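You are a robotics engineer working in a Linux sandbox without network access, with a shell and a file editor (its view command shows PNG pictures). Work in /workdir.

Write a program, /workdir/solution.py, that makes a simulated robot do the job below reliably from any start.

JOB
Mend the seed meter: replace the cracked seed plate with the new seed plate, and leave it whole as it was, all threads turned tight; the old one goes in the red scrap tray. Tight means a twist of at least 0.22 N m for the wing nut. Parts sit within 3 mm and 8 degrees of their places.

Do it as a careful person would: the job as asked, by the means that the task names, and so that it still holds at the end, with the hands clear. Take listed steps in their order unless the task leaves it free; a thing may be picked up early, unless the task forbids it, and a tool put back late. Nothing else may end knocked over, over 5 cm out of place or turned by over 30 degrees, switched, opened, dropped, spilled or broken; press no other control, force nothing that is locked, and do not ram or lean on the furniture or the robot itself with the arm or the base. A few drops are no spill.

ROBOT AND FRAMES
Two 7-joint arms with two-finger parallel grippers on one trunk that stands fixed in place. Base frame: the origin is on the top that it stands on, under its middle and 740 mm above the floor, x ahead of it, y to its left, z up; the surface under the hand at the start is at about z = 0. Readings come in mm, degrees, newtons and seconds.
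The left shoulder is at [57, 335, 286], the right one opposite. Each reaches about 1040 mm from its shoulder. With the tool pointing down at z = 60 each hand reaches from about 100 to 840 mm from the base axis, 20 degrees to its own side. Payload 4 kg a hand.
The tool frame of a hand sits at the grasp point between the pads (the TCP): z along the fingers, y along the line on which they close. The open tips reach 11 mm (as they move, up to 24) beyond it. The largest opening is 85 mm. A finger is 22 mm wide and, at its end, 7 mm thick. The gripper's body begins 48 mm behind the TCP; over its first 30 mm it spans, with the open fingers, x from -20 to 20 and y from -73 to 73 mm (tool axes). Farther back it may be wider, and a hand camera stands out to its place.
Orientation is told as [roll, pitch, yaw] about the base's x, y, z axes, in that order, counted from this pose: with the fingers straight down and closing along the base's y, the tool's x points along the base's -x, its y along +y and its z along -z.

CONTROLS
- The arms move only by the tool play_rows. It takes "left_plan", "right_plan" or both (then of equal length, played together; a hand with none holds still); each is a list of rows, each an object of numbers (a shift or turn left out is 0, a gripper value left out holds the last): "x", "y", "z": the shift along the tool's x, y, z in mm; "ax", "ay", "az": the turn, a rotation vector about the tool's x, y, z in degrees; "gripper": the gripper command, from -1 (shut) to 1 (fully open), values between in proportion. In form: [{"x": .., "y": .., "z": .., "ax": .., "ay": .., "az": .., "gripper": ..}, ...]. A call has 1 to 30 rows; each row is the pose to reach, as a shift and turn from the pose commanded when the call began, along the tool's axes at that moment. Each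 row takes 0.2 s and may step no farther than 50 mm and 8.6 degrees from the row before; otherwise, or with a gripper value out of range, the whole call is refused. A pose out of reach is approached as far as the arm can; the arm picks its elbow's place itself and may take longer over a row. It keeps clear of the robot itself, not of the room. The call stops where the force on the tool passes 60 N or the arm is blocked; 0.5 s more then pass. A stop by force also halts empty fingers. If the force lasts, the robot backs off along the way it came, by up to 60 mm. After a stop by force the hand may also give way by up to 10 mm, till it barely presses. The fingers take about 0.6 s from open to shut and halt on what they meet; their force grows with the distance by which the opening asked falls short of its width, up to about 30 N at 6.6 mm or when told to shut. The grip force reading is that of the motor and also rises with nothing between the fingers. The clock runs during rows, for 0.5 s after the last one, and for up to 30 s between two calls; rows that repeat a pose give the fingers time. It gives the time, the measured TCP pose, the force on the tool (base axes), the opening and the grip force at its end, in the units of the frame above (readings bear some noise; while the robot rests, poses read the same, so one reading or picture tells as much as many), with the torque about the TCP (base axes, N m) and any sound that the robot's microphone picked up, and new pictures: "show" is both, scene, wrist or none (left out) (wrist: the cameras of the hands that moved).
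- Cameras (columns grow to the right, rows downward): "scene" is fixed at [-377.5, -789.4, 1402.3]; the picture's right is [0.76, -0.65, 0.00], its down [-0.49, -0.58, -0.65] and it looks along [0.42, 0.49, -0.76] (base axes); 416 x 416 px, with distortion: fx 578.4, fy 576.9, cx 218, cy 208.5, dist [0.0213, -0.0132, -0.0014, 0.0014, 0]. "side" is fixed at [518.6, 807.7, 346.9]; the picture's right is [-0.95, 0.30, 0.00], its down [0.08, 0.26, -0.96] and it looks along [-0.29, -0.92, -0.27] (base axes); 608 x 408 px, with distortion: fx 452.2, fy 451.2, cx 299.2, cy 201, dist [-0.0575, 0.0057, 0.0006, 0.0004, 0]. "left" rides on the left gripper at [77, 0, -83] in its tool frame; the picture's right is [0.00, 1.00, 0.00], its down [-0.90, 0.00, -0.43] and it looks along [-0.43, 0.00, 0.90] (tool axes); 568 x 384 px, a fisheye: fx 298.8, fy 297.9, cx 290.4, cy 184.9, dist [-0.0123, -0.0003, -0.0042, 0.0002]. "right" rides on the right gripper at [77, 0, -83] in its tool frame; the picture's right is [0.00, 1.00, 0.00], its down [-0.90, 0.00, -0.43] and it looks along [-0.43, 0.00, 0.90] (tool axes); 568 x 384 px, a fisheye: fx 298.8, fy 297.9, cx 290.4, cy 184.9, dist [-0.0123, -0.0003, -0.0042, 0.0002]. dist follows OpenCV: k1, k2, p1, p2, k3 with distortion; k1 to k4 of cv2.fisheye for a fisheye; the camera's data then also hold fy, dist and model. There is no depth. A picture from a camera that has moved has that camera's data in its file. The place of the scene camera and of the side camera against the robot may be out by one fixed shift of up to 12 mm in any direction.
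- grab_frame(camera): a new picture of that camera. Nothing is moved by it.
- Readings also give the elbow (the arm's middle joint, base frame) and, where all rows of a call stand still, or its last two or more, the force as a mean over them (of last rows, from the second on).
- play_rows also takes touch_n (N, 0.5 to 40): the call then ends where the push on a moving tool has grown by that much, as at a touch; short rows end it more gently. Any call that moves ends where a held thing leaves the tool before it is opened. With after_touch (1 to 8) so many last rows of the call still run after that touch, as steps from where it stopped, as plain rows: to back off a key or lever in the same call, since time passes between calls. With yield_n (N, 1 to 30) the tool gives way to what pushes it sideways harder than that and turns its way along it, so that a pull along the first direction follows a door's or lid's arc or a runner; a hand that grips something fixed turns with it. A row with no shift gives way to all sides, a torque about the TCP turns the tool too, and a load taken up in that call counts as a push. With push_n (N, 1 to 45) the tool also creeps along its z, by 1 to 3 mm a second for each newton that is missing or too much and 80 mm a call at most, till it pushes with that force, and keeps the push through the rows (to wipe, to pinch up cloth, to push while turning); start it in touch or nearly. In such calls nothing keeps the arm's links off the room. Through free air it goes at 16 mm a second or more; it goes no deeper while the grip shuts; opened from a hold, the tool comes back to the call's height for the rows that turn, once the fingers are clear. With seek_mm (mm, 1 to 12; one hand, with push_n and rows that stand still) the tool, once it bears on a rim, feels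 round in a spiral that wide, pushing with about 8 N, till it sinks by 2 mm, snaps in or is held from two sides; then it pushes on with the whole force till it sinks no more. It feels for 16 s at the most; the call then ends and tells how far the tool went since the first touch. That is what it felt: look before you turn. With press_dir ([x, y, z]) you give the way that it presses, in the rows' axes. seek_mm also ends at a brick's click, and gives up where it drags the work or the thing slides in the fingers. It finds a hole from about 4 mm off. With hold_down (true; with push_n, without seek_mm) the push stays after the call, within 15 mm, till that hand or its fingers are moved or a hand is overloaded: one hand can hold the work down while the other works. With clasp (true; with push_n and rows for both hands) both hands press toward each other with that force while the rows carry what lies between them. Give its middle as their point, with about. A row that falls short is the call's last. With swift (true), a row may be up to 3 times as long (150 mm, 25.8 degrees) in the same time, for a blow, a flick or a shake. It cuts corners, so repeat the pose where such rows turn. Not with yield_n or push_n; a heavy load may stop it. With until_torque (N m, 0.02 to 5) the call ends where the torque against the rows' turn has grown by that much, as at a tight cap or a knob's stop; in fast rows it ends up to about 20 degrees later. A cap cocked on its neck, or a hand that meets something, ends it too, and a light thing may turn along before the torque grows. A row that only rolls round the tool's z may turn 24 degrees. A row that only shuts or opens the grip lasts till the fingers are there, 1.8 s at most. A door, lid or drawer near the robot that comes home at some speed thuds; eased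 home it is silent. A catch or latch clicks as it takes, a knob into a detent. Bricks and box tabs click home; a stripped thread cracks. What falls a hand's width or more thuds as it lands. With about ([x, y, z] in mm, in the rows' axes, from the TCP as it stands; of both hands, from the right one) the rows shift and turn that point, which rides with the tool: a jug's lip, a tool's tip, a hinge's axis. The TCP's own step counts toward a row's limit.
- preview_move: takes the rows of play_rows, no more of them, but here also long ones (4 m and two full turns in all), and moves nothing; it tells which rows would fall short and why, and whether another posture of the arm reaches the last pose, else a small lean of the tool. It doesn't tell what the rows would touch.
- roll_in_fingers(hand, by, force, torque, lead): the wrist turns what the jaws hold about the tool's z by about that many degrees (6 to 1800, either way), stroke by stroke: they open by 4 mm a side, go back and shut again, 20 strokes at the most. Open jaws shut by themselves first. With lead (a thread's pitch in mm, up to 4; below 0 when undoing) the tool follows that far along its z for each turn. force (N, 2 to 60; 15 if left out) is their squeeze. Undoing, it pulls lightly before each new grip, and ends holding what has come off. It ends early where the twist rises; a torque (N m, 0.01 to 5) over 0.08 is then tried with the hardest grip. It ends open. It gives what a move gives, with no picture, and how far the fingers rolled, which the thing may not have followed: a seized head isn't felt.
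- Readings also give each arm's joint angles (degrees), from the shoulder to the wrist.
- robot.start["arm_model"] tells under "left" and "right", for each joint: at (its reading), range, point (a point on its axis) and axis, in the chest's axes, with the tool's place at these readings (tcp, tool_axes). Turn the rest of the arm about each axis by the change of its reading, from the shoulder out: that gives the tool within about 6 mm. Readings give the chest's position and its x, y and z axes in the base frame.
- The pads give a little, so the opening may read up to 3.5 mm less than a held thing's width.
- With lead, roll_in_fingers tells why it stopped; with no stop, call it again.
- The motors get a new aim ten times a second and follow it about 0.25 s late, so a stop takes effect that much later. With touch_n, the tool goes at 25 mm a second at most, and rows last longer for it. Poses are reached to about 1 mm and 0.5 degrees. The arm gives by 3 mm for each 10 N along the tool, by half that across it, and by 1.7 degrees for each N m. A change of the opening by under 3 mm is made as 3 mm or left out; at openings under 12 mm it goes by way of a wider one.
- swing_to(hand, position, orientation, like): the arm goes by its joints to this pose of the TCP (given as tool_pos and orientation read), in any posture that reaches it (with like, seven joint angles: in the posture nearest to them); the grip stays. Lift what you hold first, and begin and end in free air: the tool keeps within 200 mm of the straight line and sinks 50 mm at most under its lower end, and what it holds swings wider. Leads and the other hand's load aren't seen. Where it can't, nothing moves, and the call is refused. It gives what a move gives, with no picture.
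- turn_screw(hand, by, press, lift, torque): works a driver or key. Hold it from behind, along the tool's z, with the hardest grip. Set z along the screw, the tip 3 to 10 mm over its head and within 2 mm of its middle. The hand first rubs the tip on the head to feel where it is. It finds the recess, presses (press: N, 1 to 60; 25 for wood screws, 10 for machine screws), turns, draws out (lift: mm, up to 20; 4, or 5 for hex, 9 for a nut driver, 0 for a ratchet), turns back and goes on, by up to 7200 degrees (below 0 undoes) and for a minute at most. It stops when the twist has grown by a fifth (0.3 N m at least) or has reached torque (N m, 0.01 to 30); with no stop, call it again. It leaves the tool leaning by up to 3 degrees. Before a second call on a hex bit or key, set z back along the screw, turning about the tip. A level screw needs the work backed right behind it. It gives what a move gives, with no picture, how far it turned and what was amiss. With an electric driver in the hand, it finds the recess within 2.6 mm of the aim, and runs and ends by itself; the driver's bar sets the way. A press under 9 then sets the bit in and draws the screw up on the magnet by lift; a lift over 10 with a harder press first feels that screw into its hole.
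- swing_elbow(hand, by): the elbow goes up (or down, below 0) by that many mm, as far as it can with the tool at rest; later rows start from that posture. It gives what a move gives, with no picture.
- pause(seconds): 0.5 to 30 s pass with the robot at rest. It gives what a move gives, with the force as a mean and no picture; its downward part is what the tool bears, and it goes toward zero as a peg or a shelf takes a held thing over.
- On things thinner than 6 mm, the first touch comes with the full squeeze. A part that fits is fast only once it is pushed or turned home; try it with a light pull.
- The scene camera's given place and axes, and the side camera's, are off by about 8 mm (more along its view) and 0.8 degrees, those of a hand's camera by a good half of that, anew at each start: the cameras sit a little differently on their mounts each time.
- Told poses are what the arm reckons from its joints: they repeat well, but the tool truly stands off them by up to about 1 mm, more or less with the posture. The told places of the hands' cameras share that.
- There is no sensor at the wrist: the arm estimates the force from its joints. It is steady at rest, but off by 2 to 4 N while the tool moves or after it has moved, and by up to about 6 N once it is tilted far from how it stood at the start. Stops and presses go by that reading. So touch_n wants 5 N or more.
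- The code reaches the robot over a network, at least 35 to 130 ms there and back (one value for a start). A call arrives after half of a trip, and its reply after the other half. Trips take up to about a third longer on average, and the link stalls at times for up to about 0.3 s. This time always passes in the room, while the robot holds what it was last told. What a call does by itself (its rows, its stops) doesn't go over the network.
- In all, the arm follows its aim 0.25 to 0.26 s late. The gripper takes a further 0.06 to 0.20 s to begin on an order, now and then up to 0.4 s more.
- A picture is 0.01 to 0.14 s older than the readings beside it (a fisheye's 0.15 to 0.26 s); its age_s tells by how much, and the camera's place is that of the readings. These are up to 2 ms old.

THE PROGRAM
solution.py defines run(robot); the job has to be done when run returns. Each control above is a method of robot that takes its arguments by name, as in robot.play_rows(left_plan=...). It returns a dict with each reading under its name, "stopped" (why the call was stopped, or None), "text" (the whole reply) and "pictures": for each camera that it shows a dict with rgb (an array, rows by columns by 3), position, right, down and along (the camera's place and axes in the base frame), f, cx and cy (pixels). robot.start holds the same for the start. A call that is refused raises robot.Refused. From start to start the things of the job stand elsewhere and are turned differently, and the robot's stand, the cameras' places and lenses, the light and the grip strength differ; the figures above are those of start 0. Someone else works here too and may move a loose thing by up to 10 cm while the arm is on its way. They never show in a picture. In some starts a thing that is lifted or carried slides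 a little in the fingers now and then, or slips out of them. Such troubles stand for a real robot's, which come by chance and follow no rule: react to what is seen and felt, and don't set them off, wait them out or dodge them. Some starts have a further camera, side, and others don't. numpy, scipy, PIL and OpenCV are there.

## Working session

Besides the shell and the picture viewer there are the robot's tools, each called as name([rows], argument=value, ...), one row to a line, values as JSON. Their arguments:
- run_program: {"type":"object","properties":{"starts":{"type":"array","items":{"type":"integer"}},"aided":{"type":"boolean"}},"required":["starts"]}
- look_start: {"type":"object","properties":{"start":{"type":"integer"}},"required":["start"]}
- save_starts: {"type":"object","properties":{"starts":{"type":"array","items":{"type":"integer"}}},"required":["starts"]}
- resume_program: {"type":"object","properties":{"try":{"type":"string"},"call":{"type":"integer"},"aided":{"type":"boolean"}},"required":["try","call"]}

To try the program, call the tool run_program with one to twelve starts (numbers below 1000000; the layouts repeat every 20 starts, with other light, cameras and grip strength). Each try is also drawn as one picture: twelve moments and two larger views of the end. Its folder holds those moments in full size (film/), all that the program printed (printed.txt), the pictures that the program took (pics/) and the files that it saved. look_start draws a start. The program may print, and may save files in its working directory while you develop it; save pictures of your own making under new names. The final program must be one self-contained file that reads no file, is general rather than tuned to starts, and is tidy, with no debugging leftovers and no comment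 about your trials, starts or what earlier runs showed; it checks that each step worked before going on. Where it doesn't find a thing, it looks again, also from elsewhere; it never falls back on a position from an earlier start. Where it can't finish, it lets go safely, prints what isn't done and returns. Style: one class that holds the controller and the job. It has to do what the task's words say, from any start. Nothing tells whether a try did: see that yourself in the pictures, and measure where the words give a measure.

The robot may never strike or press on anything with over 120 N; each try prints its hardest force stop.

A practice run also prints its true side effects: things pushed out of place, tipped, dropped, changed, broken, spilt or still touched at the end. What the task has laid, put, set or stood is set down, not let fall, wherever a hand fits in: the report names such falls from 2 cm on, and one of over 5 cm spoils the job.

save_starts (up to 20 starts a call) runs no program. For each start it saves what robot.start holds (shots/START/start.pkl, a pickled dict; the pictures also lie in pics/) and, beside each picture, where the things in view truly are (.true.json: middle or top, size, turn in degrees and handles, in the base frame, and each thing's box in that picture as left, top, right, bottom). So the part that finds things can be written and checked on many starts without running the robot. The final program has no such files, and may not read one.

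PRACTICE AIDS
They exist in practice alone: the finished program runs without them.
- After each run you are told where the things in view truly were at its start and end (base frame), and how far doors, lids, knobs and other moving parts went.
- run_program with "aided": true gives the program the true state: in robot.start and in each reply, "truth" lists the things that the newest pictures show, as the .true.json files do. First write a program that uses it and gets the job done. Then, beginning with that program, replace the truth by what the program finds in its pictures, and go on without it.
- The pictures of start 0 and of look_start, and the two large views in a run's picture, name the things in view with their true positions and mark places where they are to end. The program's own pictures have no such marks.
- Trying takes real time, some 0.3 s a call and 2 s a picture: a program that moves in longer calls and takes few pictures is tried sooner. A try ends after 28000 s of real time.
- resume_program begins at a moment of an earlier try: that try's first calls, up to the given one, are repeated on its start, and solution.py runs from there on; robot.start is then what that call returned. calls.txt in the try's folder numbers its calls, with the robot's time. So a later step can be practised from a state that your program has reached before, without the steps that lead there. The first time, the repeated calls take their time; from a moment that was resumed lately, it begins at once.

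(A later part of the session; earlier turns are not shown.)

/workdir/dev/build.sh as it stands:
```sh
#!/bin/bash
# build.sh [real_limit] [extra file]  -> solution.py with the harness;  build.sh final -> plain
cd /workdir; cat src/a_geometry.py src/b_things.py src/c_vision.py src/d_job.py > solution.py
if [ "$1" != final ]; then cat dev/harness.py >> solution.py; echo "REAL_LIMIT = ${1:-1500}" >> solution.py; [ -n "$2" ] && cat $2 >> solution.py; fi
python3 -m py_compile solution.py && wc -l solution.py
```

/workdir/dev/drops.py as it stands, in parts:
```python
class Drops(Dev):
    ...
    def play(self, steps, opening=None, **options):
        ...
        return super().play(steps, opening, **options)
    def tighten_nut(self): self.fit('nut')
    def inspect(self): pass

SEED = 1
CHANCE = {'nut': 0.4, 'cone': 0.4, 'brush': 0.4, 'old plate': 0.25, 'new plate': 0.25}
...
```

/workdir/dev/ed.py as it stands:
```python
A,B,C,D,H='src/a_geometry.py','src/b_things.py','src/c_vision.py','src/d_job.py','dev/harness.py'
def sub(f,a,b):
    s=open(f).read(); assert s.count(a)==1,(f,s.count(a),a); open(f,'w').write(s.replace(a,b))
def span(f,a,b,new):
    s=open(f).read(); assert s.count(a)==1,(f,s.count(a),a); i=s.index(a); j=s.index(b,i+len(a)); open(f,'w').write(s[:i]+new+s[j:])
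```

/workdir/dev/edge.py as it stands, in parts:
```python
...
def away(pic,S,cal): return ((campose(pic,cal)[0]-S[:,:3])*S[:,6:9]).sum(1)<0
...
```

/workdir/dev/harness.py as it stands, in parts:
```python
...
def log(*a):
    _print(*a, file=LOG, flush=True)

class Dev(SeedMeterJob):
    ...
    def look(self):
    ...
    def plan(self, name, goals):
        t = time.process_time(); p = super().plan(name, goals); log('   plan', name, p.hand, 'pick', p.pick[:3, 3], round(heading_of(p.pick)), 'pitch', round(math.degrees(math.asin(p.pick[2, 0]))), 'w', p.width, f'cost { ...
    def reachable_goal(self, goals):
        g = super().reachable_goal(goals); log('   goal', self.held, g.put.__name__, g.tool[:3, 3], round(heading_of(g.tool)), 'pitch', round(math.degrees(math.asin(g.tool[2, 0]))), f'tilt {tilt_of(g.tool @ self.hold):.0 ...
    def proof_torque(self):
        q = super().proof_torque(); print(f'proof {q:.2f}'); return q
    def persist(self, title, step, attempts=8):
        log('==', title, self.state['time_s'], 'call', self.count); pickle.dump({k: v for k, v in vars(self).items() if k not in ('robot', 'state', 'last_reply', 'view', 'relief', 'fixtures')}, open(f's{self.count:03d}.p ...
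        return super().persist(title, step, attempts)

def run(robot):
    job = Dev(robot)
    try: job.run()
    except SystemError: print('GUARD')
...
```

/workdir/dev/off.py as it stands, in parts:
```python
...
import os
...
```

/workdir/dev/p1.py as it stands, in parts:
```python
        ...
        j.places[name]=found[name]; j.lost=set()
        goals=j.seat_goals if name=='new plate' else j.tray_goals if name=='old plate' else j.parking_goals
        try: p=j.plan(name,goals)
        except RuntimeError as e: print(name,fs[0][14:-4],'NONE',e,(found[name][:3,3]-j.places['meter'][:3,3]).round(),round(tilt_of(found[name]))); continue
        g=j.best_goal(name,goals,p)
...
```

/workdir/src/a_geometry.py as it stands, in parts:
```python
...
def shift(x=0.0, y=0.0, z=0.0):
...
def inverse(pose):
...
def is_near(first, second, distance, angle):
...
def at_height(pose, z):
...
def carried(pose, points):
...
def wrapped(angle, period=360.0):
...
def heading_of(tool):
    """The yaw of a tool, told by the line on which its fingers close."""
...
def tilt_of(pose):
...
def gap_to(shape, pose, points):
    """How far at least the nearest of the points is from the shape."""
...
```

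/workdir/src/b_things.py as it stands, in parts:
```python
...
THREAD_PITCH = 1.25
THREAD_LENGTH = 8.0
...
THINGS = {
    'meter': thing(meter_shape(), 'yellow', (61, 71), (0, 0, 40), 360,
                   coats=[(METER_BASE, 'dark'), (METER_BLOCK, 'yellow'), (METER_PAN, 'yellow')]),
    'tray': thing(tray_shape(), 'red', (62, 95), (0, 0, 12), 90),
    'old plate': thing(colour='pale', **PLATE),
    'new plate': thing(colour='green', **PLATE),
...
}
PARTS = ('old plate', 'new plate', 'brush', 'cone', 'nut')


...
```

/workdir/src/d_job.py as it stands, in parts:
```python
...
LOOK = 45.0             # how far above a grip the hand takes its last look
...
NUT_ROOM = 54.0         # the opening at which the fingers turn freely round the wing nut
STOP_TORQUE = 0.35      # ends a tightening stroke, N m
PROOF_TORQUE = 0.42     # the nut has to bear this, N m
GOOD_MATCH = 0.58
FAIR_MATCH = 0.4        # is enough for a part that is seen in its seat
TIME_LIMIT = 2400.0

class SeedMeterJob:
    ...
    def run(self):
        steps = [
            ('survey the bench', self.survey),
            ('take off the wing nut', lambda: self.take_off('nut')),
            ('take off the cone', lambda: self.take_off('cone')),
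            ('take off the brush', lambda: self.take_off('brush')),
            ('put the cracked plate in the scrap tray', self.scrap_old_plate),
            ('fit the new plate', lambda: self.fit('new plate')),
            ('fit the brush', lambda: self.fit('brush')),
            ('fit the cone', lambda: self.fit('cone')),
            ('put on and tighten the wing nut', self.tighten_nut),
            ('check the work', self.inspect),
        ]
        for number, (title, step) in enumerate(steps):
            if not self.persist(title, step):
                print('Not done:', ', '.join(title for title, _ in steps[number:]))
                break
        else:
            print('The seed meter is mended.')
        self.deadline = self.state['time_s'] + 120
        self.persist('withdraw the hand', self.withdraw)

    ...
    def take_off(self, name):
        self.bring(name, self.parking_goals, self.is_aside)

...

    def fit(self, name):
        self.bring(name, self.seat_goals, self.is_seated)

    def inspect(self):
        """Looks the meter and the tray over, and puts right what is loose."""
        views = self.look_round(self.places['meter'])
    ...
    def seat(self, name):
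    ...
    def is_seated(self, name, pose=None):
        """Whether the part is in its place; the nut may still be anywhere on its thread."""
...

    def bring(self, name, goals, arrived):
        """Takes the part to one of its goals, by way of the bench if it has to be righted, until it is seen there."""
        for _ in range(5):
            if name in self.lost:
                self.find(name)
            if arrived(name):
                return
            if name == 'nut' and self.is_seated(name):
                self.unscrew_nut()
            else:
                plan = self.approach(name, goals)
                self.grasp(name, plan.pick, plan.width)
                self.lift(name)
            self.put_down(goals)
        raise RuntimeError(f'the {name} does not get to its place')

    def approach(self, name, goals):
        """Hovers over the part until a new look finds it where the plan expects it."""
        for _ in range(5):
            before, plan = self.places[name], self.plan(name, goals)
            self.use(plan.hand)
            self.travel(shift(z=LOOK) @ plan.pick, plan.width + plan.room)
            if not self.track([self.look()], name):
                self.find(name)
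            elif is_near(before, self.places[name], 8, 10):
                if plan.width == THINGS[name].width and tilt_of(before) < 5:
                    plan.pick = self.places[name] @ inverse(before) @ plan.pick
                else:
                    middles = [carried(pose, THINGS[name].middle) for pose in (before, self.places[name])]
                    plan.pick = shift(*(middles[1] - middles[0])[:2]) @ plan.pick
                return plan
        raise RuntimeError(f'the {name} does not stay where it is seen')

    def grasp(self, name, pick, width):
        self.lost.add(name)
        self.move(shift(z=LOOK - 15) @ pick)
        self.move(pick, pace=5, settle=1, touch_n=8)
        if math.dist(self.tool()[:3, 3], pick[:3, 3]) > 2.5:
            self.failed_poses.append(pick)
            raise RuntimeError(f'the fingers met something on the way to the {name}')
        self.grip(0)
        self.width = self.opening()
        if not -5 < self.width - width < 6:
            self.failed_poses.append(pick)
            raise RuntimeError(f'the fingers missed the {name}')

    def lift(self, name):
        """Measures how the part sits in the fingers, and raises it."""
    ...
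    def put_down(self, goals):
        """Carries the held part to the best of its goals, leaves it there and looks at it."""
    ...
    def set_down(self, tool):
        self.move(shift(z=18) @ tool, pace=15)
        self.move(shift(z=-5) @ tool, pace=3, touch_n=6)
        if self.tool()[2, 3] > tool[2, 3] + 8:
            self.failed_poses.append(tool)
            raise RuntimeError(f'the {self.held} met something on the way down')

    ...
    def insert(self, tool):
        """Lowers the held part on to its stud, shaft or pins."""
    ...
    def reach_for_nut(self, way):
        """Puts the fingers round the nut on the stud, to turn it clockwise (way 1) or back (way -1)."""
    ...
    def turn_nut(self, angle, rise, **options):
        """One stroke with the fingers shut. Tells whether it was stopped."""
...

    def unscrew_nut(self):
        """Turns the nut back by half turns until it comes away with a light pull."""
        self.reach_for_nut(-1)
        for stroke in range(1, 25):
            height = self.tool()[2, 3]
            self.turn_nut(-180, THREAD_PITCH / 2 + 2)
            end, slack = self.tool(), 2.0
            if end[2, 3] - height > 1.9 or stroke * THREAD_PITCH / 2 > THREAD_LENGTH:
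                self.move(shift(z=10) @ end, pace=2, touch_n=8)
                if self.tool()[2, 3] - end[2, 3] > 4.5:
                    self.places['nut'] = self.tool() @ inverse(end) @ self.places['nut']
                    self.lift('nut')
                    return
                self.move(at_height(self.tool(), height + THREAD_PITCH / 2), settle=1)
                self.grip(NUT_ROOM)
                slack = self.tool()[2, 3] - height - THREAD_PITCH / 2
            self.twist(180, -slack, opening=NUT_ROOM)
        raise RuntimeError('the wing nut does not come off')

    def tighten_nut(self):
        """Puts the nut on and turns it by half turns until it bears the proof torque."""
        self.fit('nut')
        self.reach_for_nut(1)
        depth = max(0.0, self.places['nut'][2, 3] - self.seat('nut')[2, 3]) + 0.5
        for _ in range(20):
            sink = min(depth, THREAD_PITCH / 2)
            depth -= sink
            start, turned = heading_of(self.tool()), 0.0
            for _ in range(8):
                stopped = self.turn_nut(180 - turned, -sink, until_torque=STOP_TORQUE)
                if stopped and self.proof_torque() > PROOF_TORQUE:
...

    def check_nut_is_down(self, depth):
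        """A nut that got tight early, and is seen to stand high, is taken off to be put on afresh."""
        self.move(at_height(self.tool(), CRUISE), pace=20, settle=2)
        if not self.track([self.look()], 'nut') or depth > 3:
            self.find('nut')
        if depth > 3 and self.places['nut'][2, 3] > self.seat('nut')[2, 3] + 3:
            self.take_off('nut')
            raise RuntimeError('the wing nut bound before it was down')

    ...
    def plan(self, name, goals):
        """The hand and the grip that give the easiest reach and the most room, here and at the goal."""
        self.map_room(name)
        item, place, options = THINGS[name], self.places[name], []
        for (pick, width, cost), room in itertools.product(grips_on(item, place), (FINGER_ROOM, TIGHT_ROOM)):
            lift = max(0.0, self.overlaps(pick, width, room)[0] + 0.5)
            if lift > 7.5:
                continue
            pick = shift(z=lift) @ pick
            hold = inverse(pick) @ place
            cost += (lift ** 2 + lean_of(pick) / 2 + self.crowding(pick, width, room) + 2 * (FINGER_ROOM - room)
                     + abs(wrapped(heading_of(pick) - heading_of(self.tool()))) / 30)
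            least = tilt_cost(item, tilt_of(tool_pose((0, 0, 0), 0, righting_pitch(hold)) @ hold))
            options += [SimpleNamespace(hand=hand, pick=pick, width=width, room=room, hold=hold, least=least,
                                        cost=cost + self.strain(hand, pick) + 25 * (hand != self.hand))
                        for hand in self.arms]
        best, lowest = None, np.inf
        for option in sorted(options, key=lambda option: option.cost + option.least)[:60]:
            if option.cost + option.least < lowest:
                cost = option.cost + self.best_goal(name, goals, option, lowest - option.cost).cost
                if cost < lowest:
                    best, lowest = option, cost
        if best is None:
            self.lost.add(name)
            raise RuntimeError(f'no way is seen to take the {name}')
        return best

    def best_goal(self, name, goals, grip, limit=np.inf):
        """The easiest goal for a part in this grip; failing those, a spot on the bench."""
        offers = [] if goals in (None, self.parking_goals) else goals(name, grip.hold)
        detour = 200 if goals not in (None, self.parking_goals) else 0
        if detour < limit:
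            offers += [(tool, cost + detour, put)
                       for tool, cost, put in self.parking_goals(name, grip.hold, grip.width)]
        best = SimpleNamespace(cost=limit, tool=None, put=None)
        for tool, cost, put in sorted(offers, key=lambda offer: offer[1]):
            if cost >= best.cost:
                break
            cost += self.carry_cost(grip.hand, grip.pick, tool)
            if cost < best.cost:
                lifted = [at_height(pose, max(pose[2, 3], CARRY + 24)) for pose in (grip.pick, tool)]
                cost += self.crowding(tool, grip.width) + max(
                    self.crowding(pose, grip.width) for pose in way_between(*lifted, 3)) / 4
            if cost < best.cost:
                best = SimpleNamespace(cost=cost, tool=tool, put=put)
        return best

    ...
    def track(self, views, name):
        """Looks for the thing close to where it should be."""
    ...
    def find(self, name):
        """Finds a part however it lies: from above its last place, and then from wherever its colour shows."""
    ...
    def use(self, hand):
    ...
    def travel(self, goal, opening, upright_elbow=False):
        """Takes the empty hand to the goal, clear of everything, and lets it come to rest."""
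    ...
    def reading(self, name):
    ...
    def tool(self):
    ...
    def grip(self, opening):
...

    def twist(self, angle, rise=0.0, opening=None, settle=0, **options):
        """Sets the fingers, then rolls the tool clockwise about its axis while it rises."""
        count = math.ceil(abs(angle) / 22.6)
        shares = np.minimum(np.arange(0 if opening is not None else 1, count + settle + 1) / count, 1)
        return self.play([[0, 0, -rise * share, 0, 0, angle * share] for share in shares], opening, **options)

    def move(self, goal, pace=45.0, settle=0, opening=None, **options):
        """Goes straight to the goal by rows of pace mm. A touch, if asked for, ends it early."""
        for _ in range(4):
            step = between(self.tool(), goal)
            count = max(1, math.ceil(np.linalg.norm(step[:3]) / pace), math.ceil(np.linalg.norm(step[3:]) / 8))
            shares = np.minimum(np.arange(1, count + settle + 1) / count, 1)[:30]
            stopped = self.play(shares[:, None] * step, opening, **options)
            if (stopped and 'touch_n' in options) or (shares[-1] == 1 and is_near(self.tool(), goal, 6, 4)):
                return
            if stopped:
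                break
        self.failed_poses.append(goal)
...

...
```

```bash
cd /workdir && for r in 013_start0 013_start5 013_start10; do grep -B3 -A0 'proof ' runs/$r/log.txt | sed -e 's/  */ /g' | cut -c1-260; echo; done; grep 'unscrew_nut' runs/013_start0/log.txt | sed -e 's/  */ /g' | cut -c1-200 | tail -12
```

```text
251 475.6 tighten_nut>turn_nut>twist r [289.8 50.3 106.4] [ -0.3 0.1 -63.2] w 17.2 F [ 0.2 1.2 -2.3] Tz -0.02 J [ 34 38 -37 102 29 50 32] stopped in row 4 (right hand): the torque grew by the amount asked; the commanded pose is 
252 477.1 tighten_nut>proof_torque>proof_torque r [289.9 50.2 106.3] [ -0.3 0.1 -74.6] w 17.9 F [-0.1 2.1 -1.9] Tz 0.1 J [ 36 38 -34 102 27 49 22] 
253 478.5 tighten_nut>proof_torque>proof_torque>grip r [289.9 50.2 106.3] [ -0.3 0.1 -75.2] w 54.1 F [-0.6 2. -1.9] Tz -0.11 J [ 36 38 -34 102 27 49 22] 
## proof 0.21
254 480.2 tighten_nut>turn_nut>twist r [289.8 50.5 106.3] [ -0.2 0.2 -75.3] w 17.7 F [-0.2 3.6 -1.7] Tz 0.06 J [ 36 38 -34 102 27 48 22] stopped in row 2 (right hand): the torque grew by the amount asked; the commanded pose is 
255 481.7 tighten_nut>proof_torque>proof_torque r [289.9 50.1 106.3] [ -0.2 0.2 -86.9] w 17.9 F [-0.1 3.2 -1.4] Tz 0.32 J [ 38 36 -31 103 24 47 13] 
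256 483.1 tighten_nut>proof_torque>proof_torque>grip r [289.9 50.1 106.3] [ -0.2 0.2 -87.4] w 54.1 F [-0.5 3.2 -1.6] Tz -0.03 J [ 38 36 -31 103 24 47 12] 
## proof 0.35
257 484.5 tighten_nut>turn_nut>twist r [290. 50.1 106.3] [ -0.2 0.2 -87.3] w 17.7 F [ 1.2 1.2 -2. ] Tz 0.1 J [ 38 36 -31 103 24 47 12] stopped in row 2 (right hand): the torque grew by the amount asked; the commanded pose is 
258 486.1 tighten_nut>proof_torque>proof_torque r [289.9 49.9 106.3] [ -0.2 0.3 -98.6] w 17.9 F [ 0.5 0.5 -1.3] Tz 0.34 J [ 40 36 -28 103 22 46 3] 
259 487.4 tighten_nut>proof_torque>proof_torque>grip r [290. 49.9 106.3] [ -0.2 0.3 -99.2] w 54.1 F [-0.1 0.4 -1.1] Tz -0.05 J [ 40 36 -28 103 21 46 3] 
## proof 0.39
260 489.1 tighten_nut>turn_nut>twist r [289.8 49.7 106.5] [ -0.1 0.3 -99. ] w 17.7 F [ 0.1 0.3 -1.1] Tz -0.07 J [ 40 36 -27 103 21 46 3] stopped in row 2 (right hand): the torque grew by the amount asked; the commanded pose is 
261 490.6 tighten_nut>proof_torque>proof_torque r [289.8 49.8 106.5] [ -0.1 0.3 -109.8] w 17.9 F [ 2.1 1.7 -1.9] Tz 0.64 J [ 42 35 -24 103 19 46 -6] 
262 492.0 tighten_nut>proof_torque>proof_torque>grip r [290.1 49.6 106.3] [ -0.1 0.3 -111.1] w 54.1 F [ 1.5 0.5 -1.3] Tz -0.16 J [ 42 35 -24 103 19 46 -7] 
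## proof 0.80

231 466.8 tighten_nut>turn_nut>twist l [290.8 49.7 106.4] [ 0.2 -0.2 173.5] w 17.3 F [0.5 1.9 0.4] Tz -0.04 J [ 70 26 27 119 -19 39 -24] stopped in row 4 (left hand): the torque grew by the amount asked; the commanded pose is n 
232 468.3 tighten_nut>proof_torque>proof_torque l [290.5 49.6 106.4] [ 0.1 -0.2 162.2] w 17.9 F [-0.7 0.7 1.8] Tz 0.22 J [ 68 26 24 119 -16 38 -16] 
233 469.7 tighten_nut>proof_torque>proof_torque>grip l [290.6 49.6 106.4] [ 0.1 -0.2 161.7] w 54.1 F [0.2 0.7 1.1] Tz -0.09 J [ 68 26 23 119 -16 38 -15] 
## proof 0.31
234 471.2 tighten_nut>turn_nut>twist l [290.8 49.5 106.4] [ 0.1 -0.1 160.9] w 17.6 F [2.2 1.1 0.7] Tz 0.26 J [ 68 26 23 119 -16 38 -15] stopped in row 2 (left hand): the torque grew by the amount asked; the commanded pose is n 
235 472.7 tighten_nut>proof_torque>proof_torque l [290.5 49.6 106.4] [ 0.1 -0.1 149.8] w 17.9 F [ 0.5 1.7 -1. ] Tz 0.32 J [ 65 25 20 119 -14 38 -6] 
236 474.1 tighten_nut>proof_torque>proof_torque>grip l [290.5 49.5 106.4] [ 0.1 -0.1 149.1] w 54.1 F [ 1. 1.2 -0.7] Tz 0.05 J [ 65 25 20 119 -14 38 -5] 
## proof 0.27
237 475.5 tighten_nut>turn_nut>twist l [290.5 49.5 106.4] [ 0.1 0. 149.5] w 17.6 F [ 0. 1.2 -0.9] Tz 0.31 J [ 65 25 20 119 -14 38 -6] stopped in row 2 (left hand): the torque grew by the amount asked; the commanded pose is n 
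238 477.0 tighten_nut>proof_torque>proof_torque l [290.3 49.6 106.3] [ 0.1 0. 138.2] w 17.9 F [ 0. 0. -1.] Tz 0.52 J [ 62 25 16 119 -11 37 3] 
239 478.4 tighten_nut>proof_torque>proof_torque>grip l [290.4 49.6 106.3] [ 0.1 0. 137.2] w 54.1 F [ 0.2 0.2 -1.8] Tz -0.1 J [ 62 25 16 119 -11 37 4] 
## proof 0.62

269 523.3 tighten_nut>turn_nut>twist l [289.4 49.6 106.1] [ -0.2 -0.5 159.8] w 16.8 F [-0.7 1.1 1.9] Tz -0.17 J [ 72 26 28 119 -19 40 -10] stopped in row 5 (left hand): the torque grew by the amount asked; the commanded pose is n 
270 524.9 tighten_nut>proof_torque>proof_torque l [289.6 49.5 106.1] [ -0.2 -0.5 148.9] w 17.6 F [-1.7 -0.6 0.7] Tz 0.5 J [ 69 26 25 119 -17 39 -2] 
271 526.0 tighten_nut>proof_torque>proof_torque>grip l [289.6 49.5 106.1] [ -0.2 -0.5 148.4] w 54.2 F [-1.4 0.1 0. ] Tz 0.14 J [ 69 26 25 119 -17 39 -2] 
## proof 0.36
272 527.6 tighten_nut>turn_nut>twist l [289.9 49.4 106.1] [ -0.1 -0.5 148.6] w 17.6 F [ 0.3 -0.1 0.5] Tz 0.07 J [ 69 26 25 119 -17 39 -2] stopped in row 2 (left hand): the torque grew by the amount asked; the commanded pose is n 
273 529.1 tighten_nut>proof_torque>proof_torque l [289.7 49.5 106. ] [ -0.1 -0.4 137.6] w 17.6 F [-1.3 -0.3 0.2] Tz 0.45 J [ 66 26 21 119 -14 38 7] 
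274 530.5 tighten_nut>proof_torque>proof_torque>grip l [289.7 49.5 106. ] [ -0.1 -0.4 136.6] w 53.4 F [1.3 0.1 0.2] Tz 0.04 J [ 66 26 21 119 -14 38 8] 
## proof 0.41
275 531.9 tighten_nut>turn_nut>twist l [289.7 49.5 106. ] [ 0. -0.4 136.8] w 17.6 F [0.8 0.6 1.7] Tz 0.04 J [ 66 25 21 119 -14 38 7] stopped in row 2 (left hand): the torque grew by the amount asked; the commanded pose is n 
276 533.4 tighten_nut>proof_torque>proof_torque l [289.6 49.5 106. ] [ 0. -0.4 126.1] w 17.9 F [-0.5 -0.6 1.1] Tz 0.93 J [ 64 25 18 119 -12 38 16] 
277 534.8 tighten_nut>proof_torque>proof_torque>grip l [289.6 49.5 106. ] [ 0. -0.4 125. ] w 53.8 F [-2. 0.3 1.7] Tz 0.19 J [ 64 25 17 119 -12 38 17] 
## proof 0.74

40 119.1 bring>unscrew_nut>turn_nut>twist l [290.4 49.7 111.8] [ 0. 0.1 -67.4] w 17.2 F [ 1.9 0.4 -2.7] Tz 0.03 J [ 98 42 73 120 -49 57 -111] 
41 123.2 take_off>bring>unscrew_nut>twist l [290.5 49.9 111.4] [ -0.1 0. 112.2] w 54.5 F [-0.1 -1.1 0.4] Tz -0.05 J [ 10 39 -60 117 45 51 -28] 
42 126.5 bring>unscrew_nut>turn_nut>twist l [290.1 50.3 112.2] [ -0.2 -0.1 -67.5] w 17.2 F [ 1.8 2.4 -5.4] Tz -0.06 J [ 98 42 73 120 -49 57 -111] 
43 130.7 take_off>bring>unscrew_nut>twist l [290.6 49.8 111.9] [ 0. -0.1 112.2] w 54.5 F [-1.2 -0.6 0.4] Tz -0.04 J [ 10 39 -60 117 45 51 -28] 
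44 134.0 bring>unscrew_nut>turn_nut>twist l [290. 50.2 112.7] [ -0.2 -0.1 -67.3] w 17.2 F [ 2.6 2.6 -4.7] Tz -0.08 J [ 98 42 73 120 -49 57 -111] 
45 138.1 take_off>bring>unscrew_nut>twist l [290.7 49.7 112.2] [ 0. 0.1 112.1] w 54.5 F [ 1.4 -0.5 1.3] Tz -0.02 J [ 10 39 -60 117 45 51 -27] 
46 141.8 bring>unscrew_nut>turn_nut>twist l [290.4 49.7 113.4] [ 0. 0.2 -67.7] w 17.2 F [ 0.8 1.8 -4.6] Tz -0.19 J [ 98 42 73 120 -49 58 -111] 
47 145.7 take_off>bring>unscrew_nut>twist l [290.2 50.2 113.4] [ -0.1 0. 112.2] w 54.5 F [-0.1 -0.5 0.7] Tz -0.11 J [ 10 39 -60 117 44 51 -27] 
48 149.3 bring>unscrew_nut>turn_nut>twist l [290.2 49.6 115.5] [ 0.1 -0.1 -67.8] w 16.8 F [ 1. -1.5 0. ] Tz -0.07 J [ 99 41 73 120 -49 57 -111] MOVED nut [290.0, 50.0, 97.0]->[290.0, 50.0, 99.0] yaw 8
49 150.9 take_off>bring>unscrew_nut>move l [289.6 49.7 125.4] [ 0.1 -0.1 -67.9] w 16.8 F [ 0.6 -0.5 -1. ] Tz -0.09 J [ 100 40 75 119 -47 58 -112] MOVED nut [290.0, 50.0, 99.0]->[290.0, 50.0, 109.0] ya
50 LOOK unscrew_nut>lift>look>look
51 152.0 bring>unscrew_nut>lift>move l [290.2 49.9 129.9] [ 0.1 0. -67.9] w 16.8 F [-1.3 0. -2.1] Tz -0.19 J [ 100 40 75 119 -46 59 -113] load-err [ 0.5 0. -0.1] tilt 0/0
```

```bash
cd /workdir && cp -r src src_bak_0630 && cat > /tmp/e1.py <<'EOF'
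import sys; sys.path.insert(0,'dev')
from ed import *

sub(B,"PARTS = ('old plate', 'new plate', 'brush', 'cone', 'nut')\n",
"STACK = ('new plate', 'brush', 'cone', 'nut')       # the order in which the meter is built up\nPARTS = ('old plate', *STACK)\n")
sub(D,"PROOF_TORQUE = 0.42     # the nut has to bear this, N m\n",
"PROOF_TORQUE = 0.42     # the nut has to bear this, N m\nWRIST_GIVE = 1.7        # degrees per N m\nPULL = 2.0              # how far the hand is sent beyond the nut to pull on it lightly\n")

sub(D,"self.bring(name, self.parking_goals, self.is_aside)","self.bring(name, None, self.is_aside)")
sub(D,"""    def fit(self, name):
        self.bring(name, self.seat_goals, self.is_seated)
""","""    def fit(self, name):
        \"\"\"Puts the part in its seat, after any that belong under it and have had to be moved.\"\"\"
        for part in STACK[:STACK.index(name) + 1]:
            self.bring(part, self.seat_goals, self.is_seated)
""")
sub(D,"""        self.fit('brush')
        if 'old plate' in self.lost""","""        self.bring('brush', self.seat_goals, self.is_seated)
        if 'old plate' in self.lost""")

span(D,"    def bring(self, name, goals, arrived):","    def grasp(self",'''    def bring(self, name, goals, arrived):
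        """Takes the part to one of its goals (None: any spot on the bench) until it is seen to have arrived."""
        for _ in range(6):
            if name in self.lost:
                self.find(name)
            if arrived(name):
                return
            if not self.carry(name, goals):
                self.dig_out(name)
        raise RuntimeError(f'the {name} does not get to its place')

    def carry(self, name, goals):
        """Moves the part to a goal, or to the bench if it has to be righted first. False if it cannot be gripped."""
        if name == 'nut' and self.is_seated(name):
            self.unscrew_nut()
        else:
            plan = self.approach(name, goals)
            if plan is None:
                return False
            self.grasp(name, plan.pick, plan.width)
            self.lift(name)
        self.put_down(goals)
        return True

    def dig_out(self, name):
        """Parks the loose parts that leave the fingers no room at this one, and then the part itself."""
        points, known = carried(self.places[name], THINGS[name].shape.points), self.known(name)
        fast = ('cone', 'nut') if 'nut' in known and self.is_seated('nut') else ()
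        gaps = {other: gap_to(THINGS[other].shape, known[other], points) for other in known
                if other in PARTS and other not in fast and not ('plate' in other and self.is_seated(other))}
        for other in sorted(gaps, key=gaps.get):
            if gaps[other] < 45 and self.carry(other, None) and self.carry(name, None):
                raise RuntimeError(f'the {other} was moved to get at the {name}')
        self.lost.add(name)
        raise RuntimeError(f'no way is seen to take the {name}')

    def approach(self, name, goals):
        """Hovers over the part until a new look finds it where the plan, if there is one, expects it."""
        for _ in range(5):
            before, plan = self.places[name], self.plan(name, goals)
            if plan is None:
                return None
            self.use(plan.hand)
            self.travel(shift(z=LOOK) @ plan.pick, plan.width + plan.room)
            if not self.track([self.look()], name):
                self.find(name)
            elif is_near(before, self.places[name], 8, 10):
                if plan.width == THINGS[name].width and tilt_of(before) < 5:
                    plan.pick = self.places[name] @ inverse(before) @ plan.pick
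                else:
                    middles = [carried(pose, THINGS[name].middle) for pose in (before, self.places[name])]
                    plan.pick = shift(*(middles[1] - middles[0])[:2]) @ plan.pick
                return plan
        raise RuntimeError(f'the {name} does not stay where it is seen')

''')
sub(D,"""        if best is None:
            self.lost.add(name)
            raise RuntimeError(f'no way is seen to take the {name}')
        return best
""","        return best\n")
sub(D,'''"""The hand and the grip that give the easiest reach and the most room, here and at the goal."""''',
'''"""The hand and the grip, if any, that give the easiest reach and the most room, here and at the goal."""''')
sub(D,"""        offers = [] if goals in (None, self.parking_goals) else goals(name, grip.hold)
        detour = 200 if goals not in (None, self.parking_goals) else 0
""","""        offers, detour = (goals(name, grip.hold), 200) if goals else ([], 0)
""")

sub(D,"""        self.move(shift(z=-5) @ tool, pace=3, touch_n=6)
""","""        self.move(shift(z=-5 if tilt_of(tool @ self.hold) < 10 else -0.5) @ tool, pace=3, touch_n=6)
""")

span(D,"    def unscrew_nut(self):","    def tighten_nut",'''    def unscrew_nut(self):
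        """Turns the nut back by half turns, under a light pull, until it comes away."""
        self.reach_for_nut(-1)
        depth = self.seat('nut')[2, 3] + THREAD_LENGTH - self.places['nut'][2, 3]
        if depth < 1.5 and self.pull_nut_off(self.tool()[2, 3]):
            return
        for _ in range(24):
            height, slack = self.tool()[2, 3] + THREAD_PITCH / 2, PULL
            self.turn_nut(-180, THREAD_PITCH / 2, pull=PULL)
            depth -= THREAD_PITCH / 2
            if depth < 0.3 or self.tool()[2, 3] > height + 0.65 * PULL:
                if self.pull_nut_off(height):
                    return
                self.grip(NUT_ROOM)
                slack = self.tool()[2, 3] - height
            self.twist(180, -slack, opening=NUT_ROOM)
        raise RuntimeError('the wing nut does not come off')

    def pull_nut_off(self, height):
        """Lifts the nut away if it follows a light pull; else the hand goes back to this height."""
        start = self.tool()
        self.move(shift(z=10) @ start, pace=2, touch_n=8)
        if self.tool()[2, 3] - start[2, 3] < 4.5:
            self.move(at_height(self.tool(), height), settle=1)
            return False
        self.places['nut'] = self.tool() @ inverse(start) @ self.places['nut']
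        self.lift('nut')
        return True

''')
span(D,"    def proof_torque(self):","    def check_nut_is_down",'''    def proof_torque(self):
        """Turns on a little, and gives the twist that the nut bears, as read and as the wrist springs back."""
        self.play([[0, 0, 0, 0, 0, angle] for angle in (4, 8, 12, 12, 12)])
        torque, heading = self.reading('wrist_torque')[2], heading_of(self.tool())
        self.grip(NUT_ROOM)
        sprung = wrapped(heading - heading_of(self.tool()))
        return (torque - self.reading('wrist_torque')[2] + sprung / WRIST_GIVE) / 2

''')
span(D,"    def twist(self, angle","    def move(self",'''    def twist(self, angle, rise=0.0, opening=None, pull=0.0, settle=0, **options):
        """Sets the fingers, takes up the pull, then rolls the tool clockwise about its axis while it rises."""
        count = math.ceil(abs(angle) / 22.6)
        shares = np.minimum(np.arange(0 if pull else 1, count + settle + 1) / count, 1)
        steps = [[0, 0, -pull - rise * share, 0, 0, angle * share] for share in shares]
        return self.play([np.zeros(6)] * (opening is not None) + steps, opening, **options)

''')
sub(H,"p = super().plan(name, goals); log(","p = super().plan(name, goals)\n        if p is None: log('   plan', name, 'NONE'); return p\n        log(")
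EOF
python3 /tmp/e1.py && sed -i 's/^SEED = 1/SEED = 2/' dev/drops.py && dev/build.sh 2700 dev/drops.py && grep -n "def plan" -A4 dev/harness.py | cut -c1-200; sed -i "s/else j.parking_goals/else None/; s/try: p=j.plan(name,goals)/p=j.plan(name,goals)/; s/except RuntimeError as e: print(name,fs\[0\]\[14:-4\],'NONE',e,/if p is None: print(name,fs[0][14:-4],'NONE',/" dev/p1.py; grep -n "no way\|DROP" runs/014_start12/log.txt runs/014_start15/log.txt | head -20
```

```text
1676 solution.py
58:    def plan(self, name, goals):
59-        t = time.process_time(); p = super().plan(name, goals)
60-        if p is None: log('   plan', name, 'NONE'); return p
61-        log('   plan', name, p.hand, 'pick', p.pick[:3, 3], round(heading_of(p.pick)), 'pitch', round(math.degrees(math.asin(p.pick[2, 0]))), 'w', p.width, f'cost {p.cost:.0f} cpu {time.process_tim
62-    def reachable_goal(self, goals):
runs/014_start12/log.txt:68:## DROP nut put_down 56 [30. 24. 53.] 69
runs/014_start12/log.txt:83:## take off the wing nut: no way is seen to take the nut
runs/014_start12/log.txt:93:## take off the wing nut: no way is seen to take the nut
runs/014_start12/log.txt:103:## take off the wing nut: no way is seen to take the nut
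runs/014_start12/log.txt:113:## take off the wing nut: no way is seen to take the nut
runs/014_start12/log.txt:123:## take off the wing nut: no way is seen to take the nut
runs/014_start12/log.txt:133:## take off the wing nut: no way is seen to take the nut
runs/014_start12/log.txt:143:## take off the wing nut: no way is seen to take the nut
runs/014_start15/log.txt:59:## DROP nut lift 49 [30. 28. 50.] 90
runs/014_start15/log.txt:73:## take off the wing nut: no way is seen to take the nut
runs/014_start15/log.txt:82:## take off the wing nut: no way is seen to take the nut
runs/014_start15/log.txt:91:## take off the wing nut: no way is seen to take the nut
runs/014_start15/log.txt:100:## take off the wing nut: no way is seen to take the nut
runs/014_start15/log.txt:109:## take off the wing nut: no way is seen to take the nut
runs/014_start15/log.txt:118:## take off the wing nut: no way is seen to take the nut
runs/014_start15/log.txt:127:## take off the wing nut: no way is seen to take the nut
```

```bash
cd /workdir && python3 - <<'EOF'
import sys; sys.path.insert(0,'dev')
from ed import *
sub(D,"if 'nut' in known and self.is_seated('nut') else ()","if self.is_seated('nut') else ()")
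EOF
sed -i 's/^SEED = 2/SEED = 1/' dev/drops.py && dev/build.sh 2700 dev/drops.py
```

```text
1676 solution.py
```

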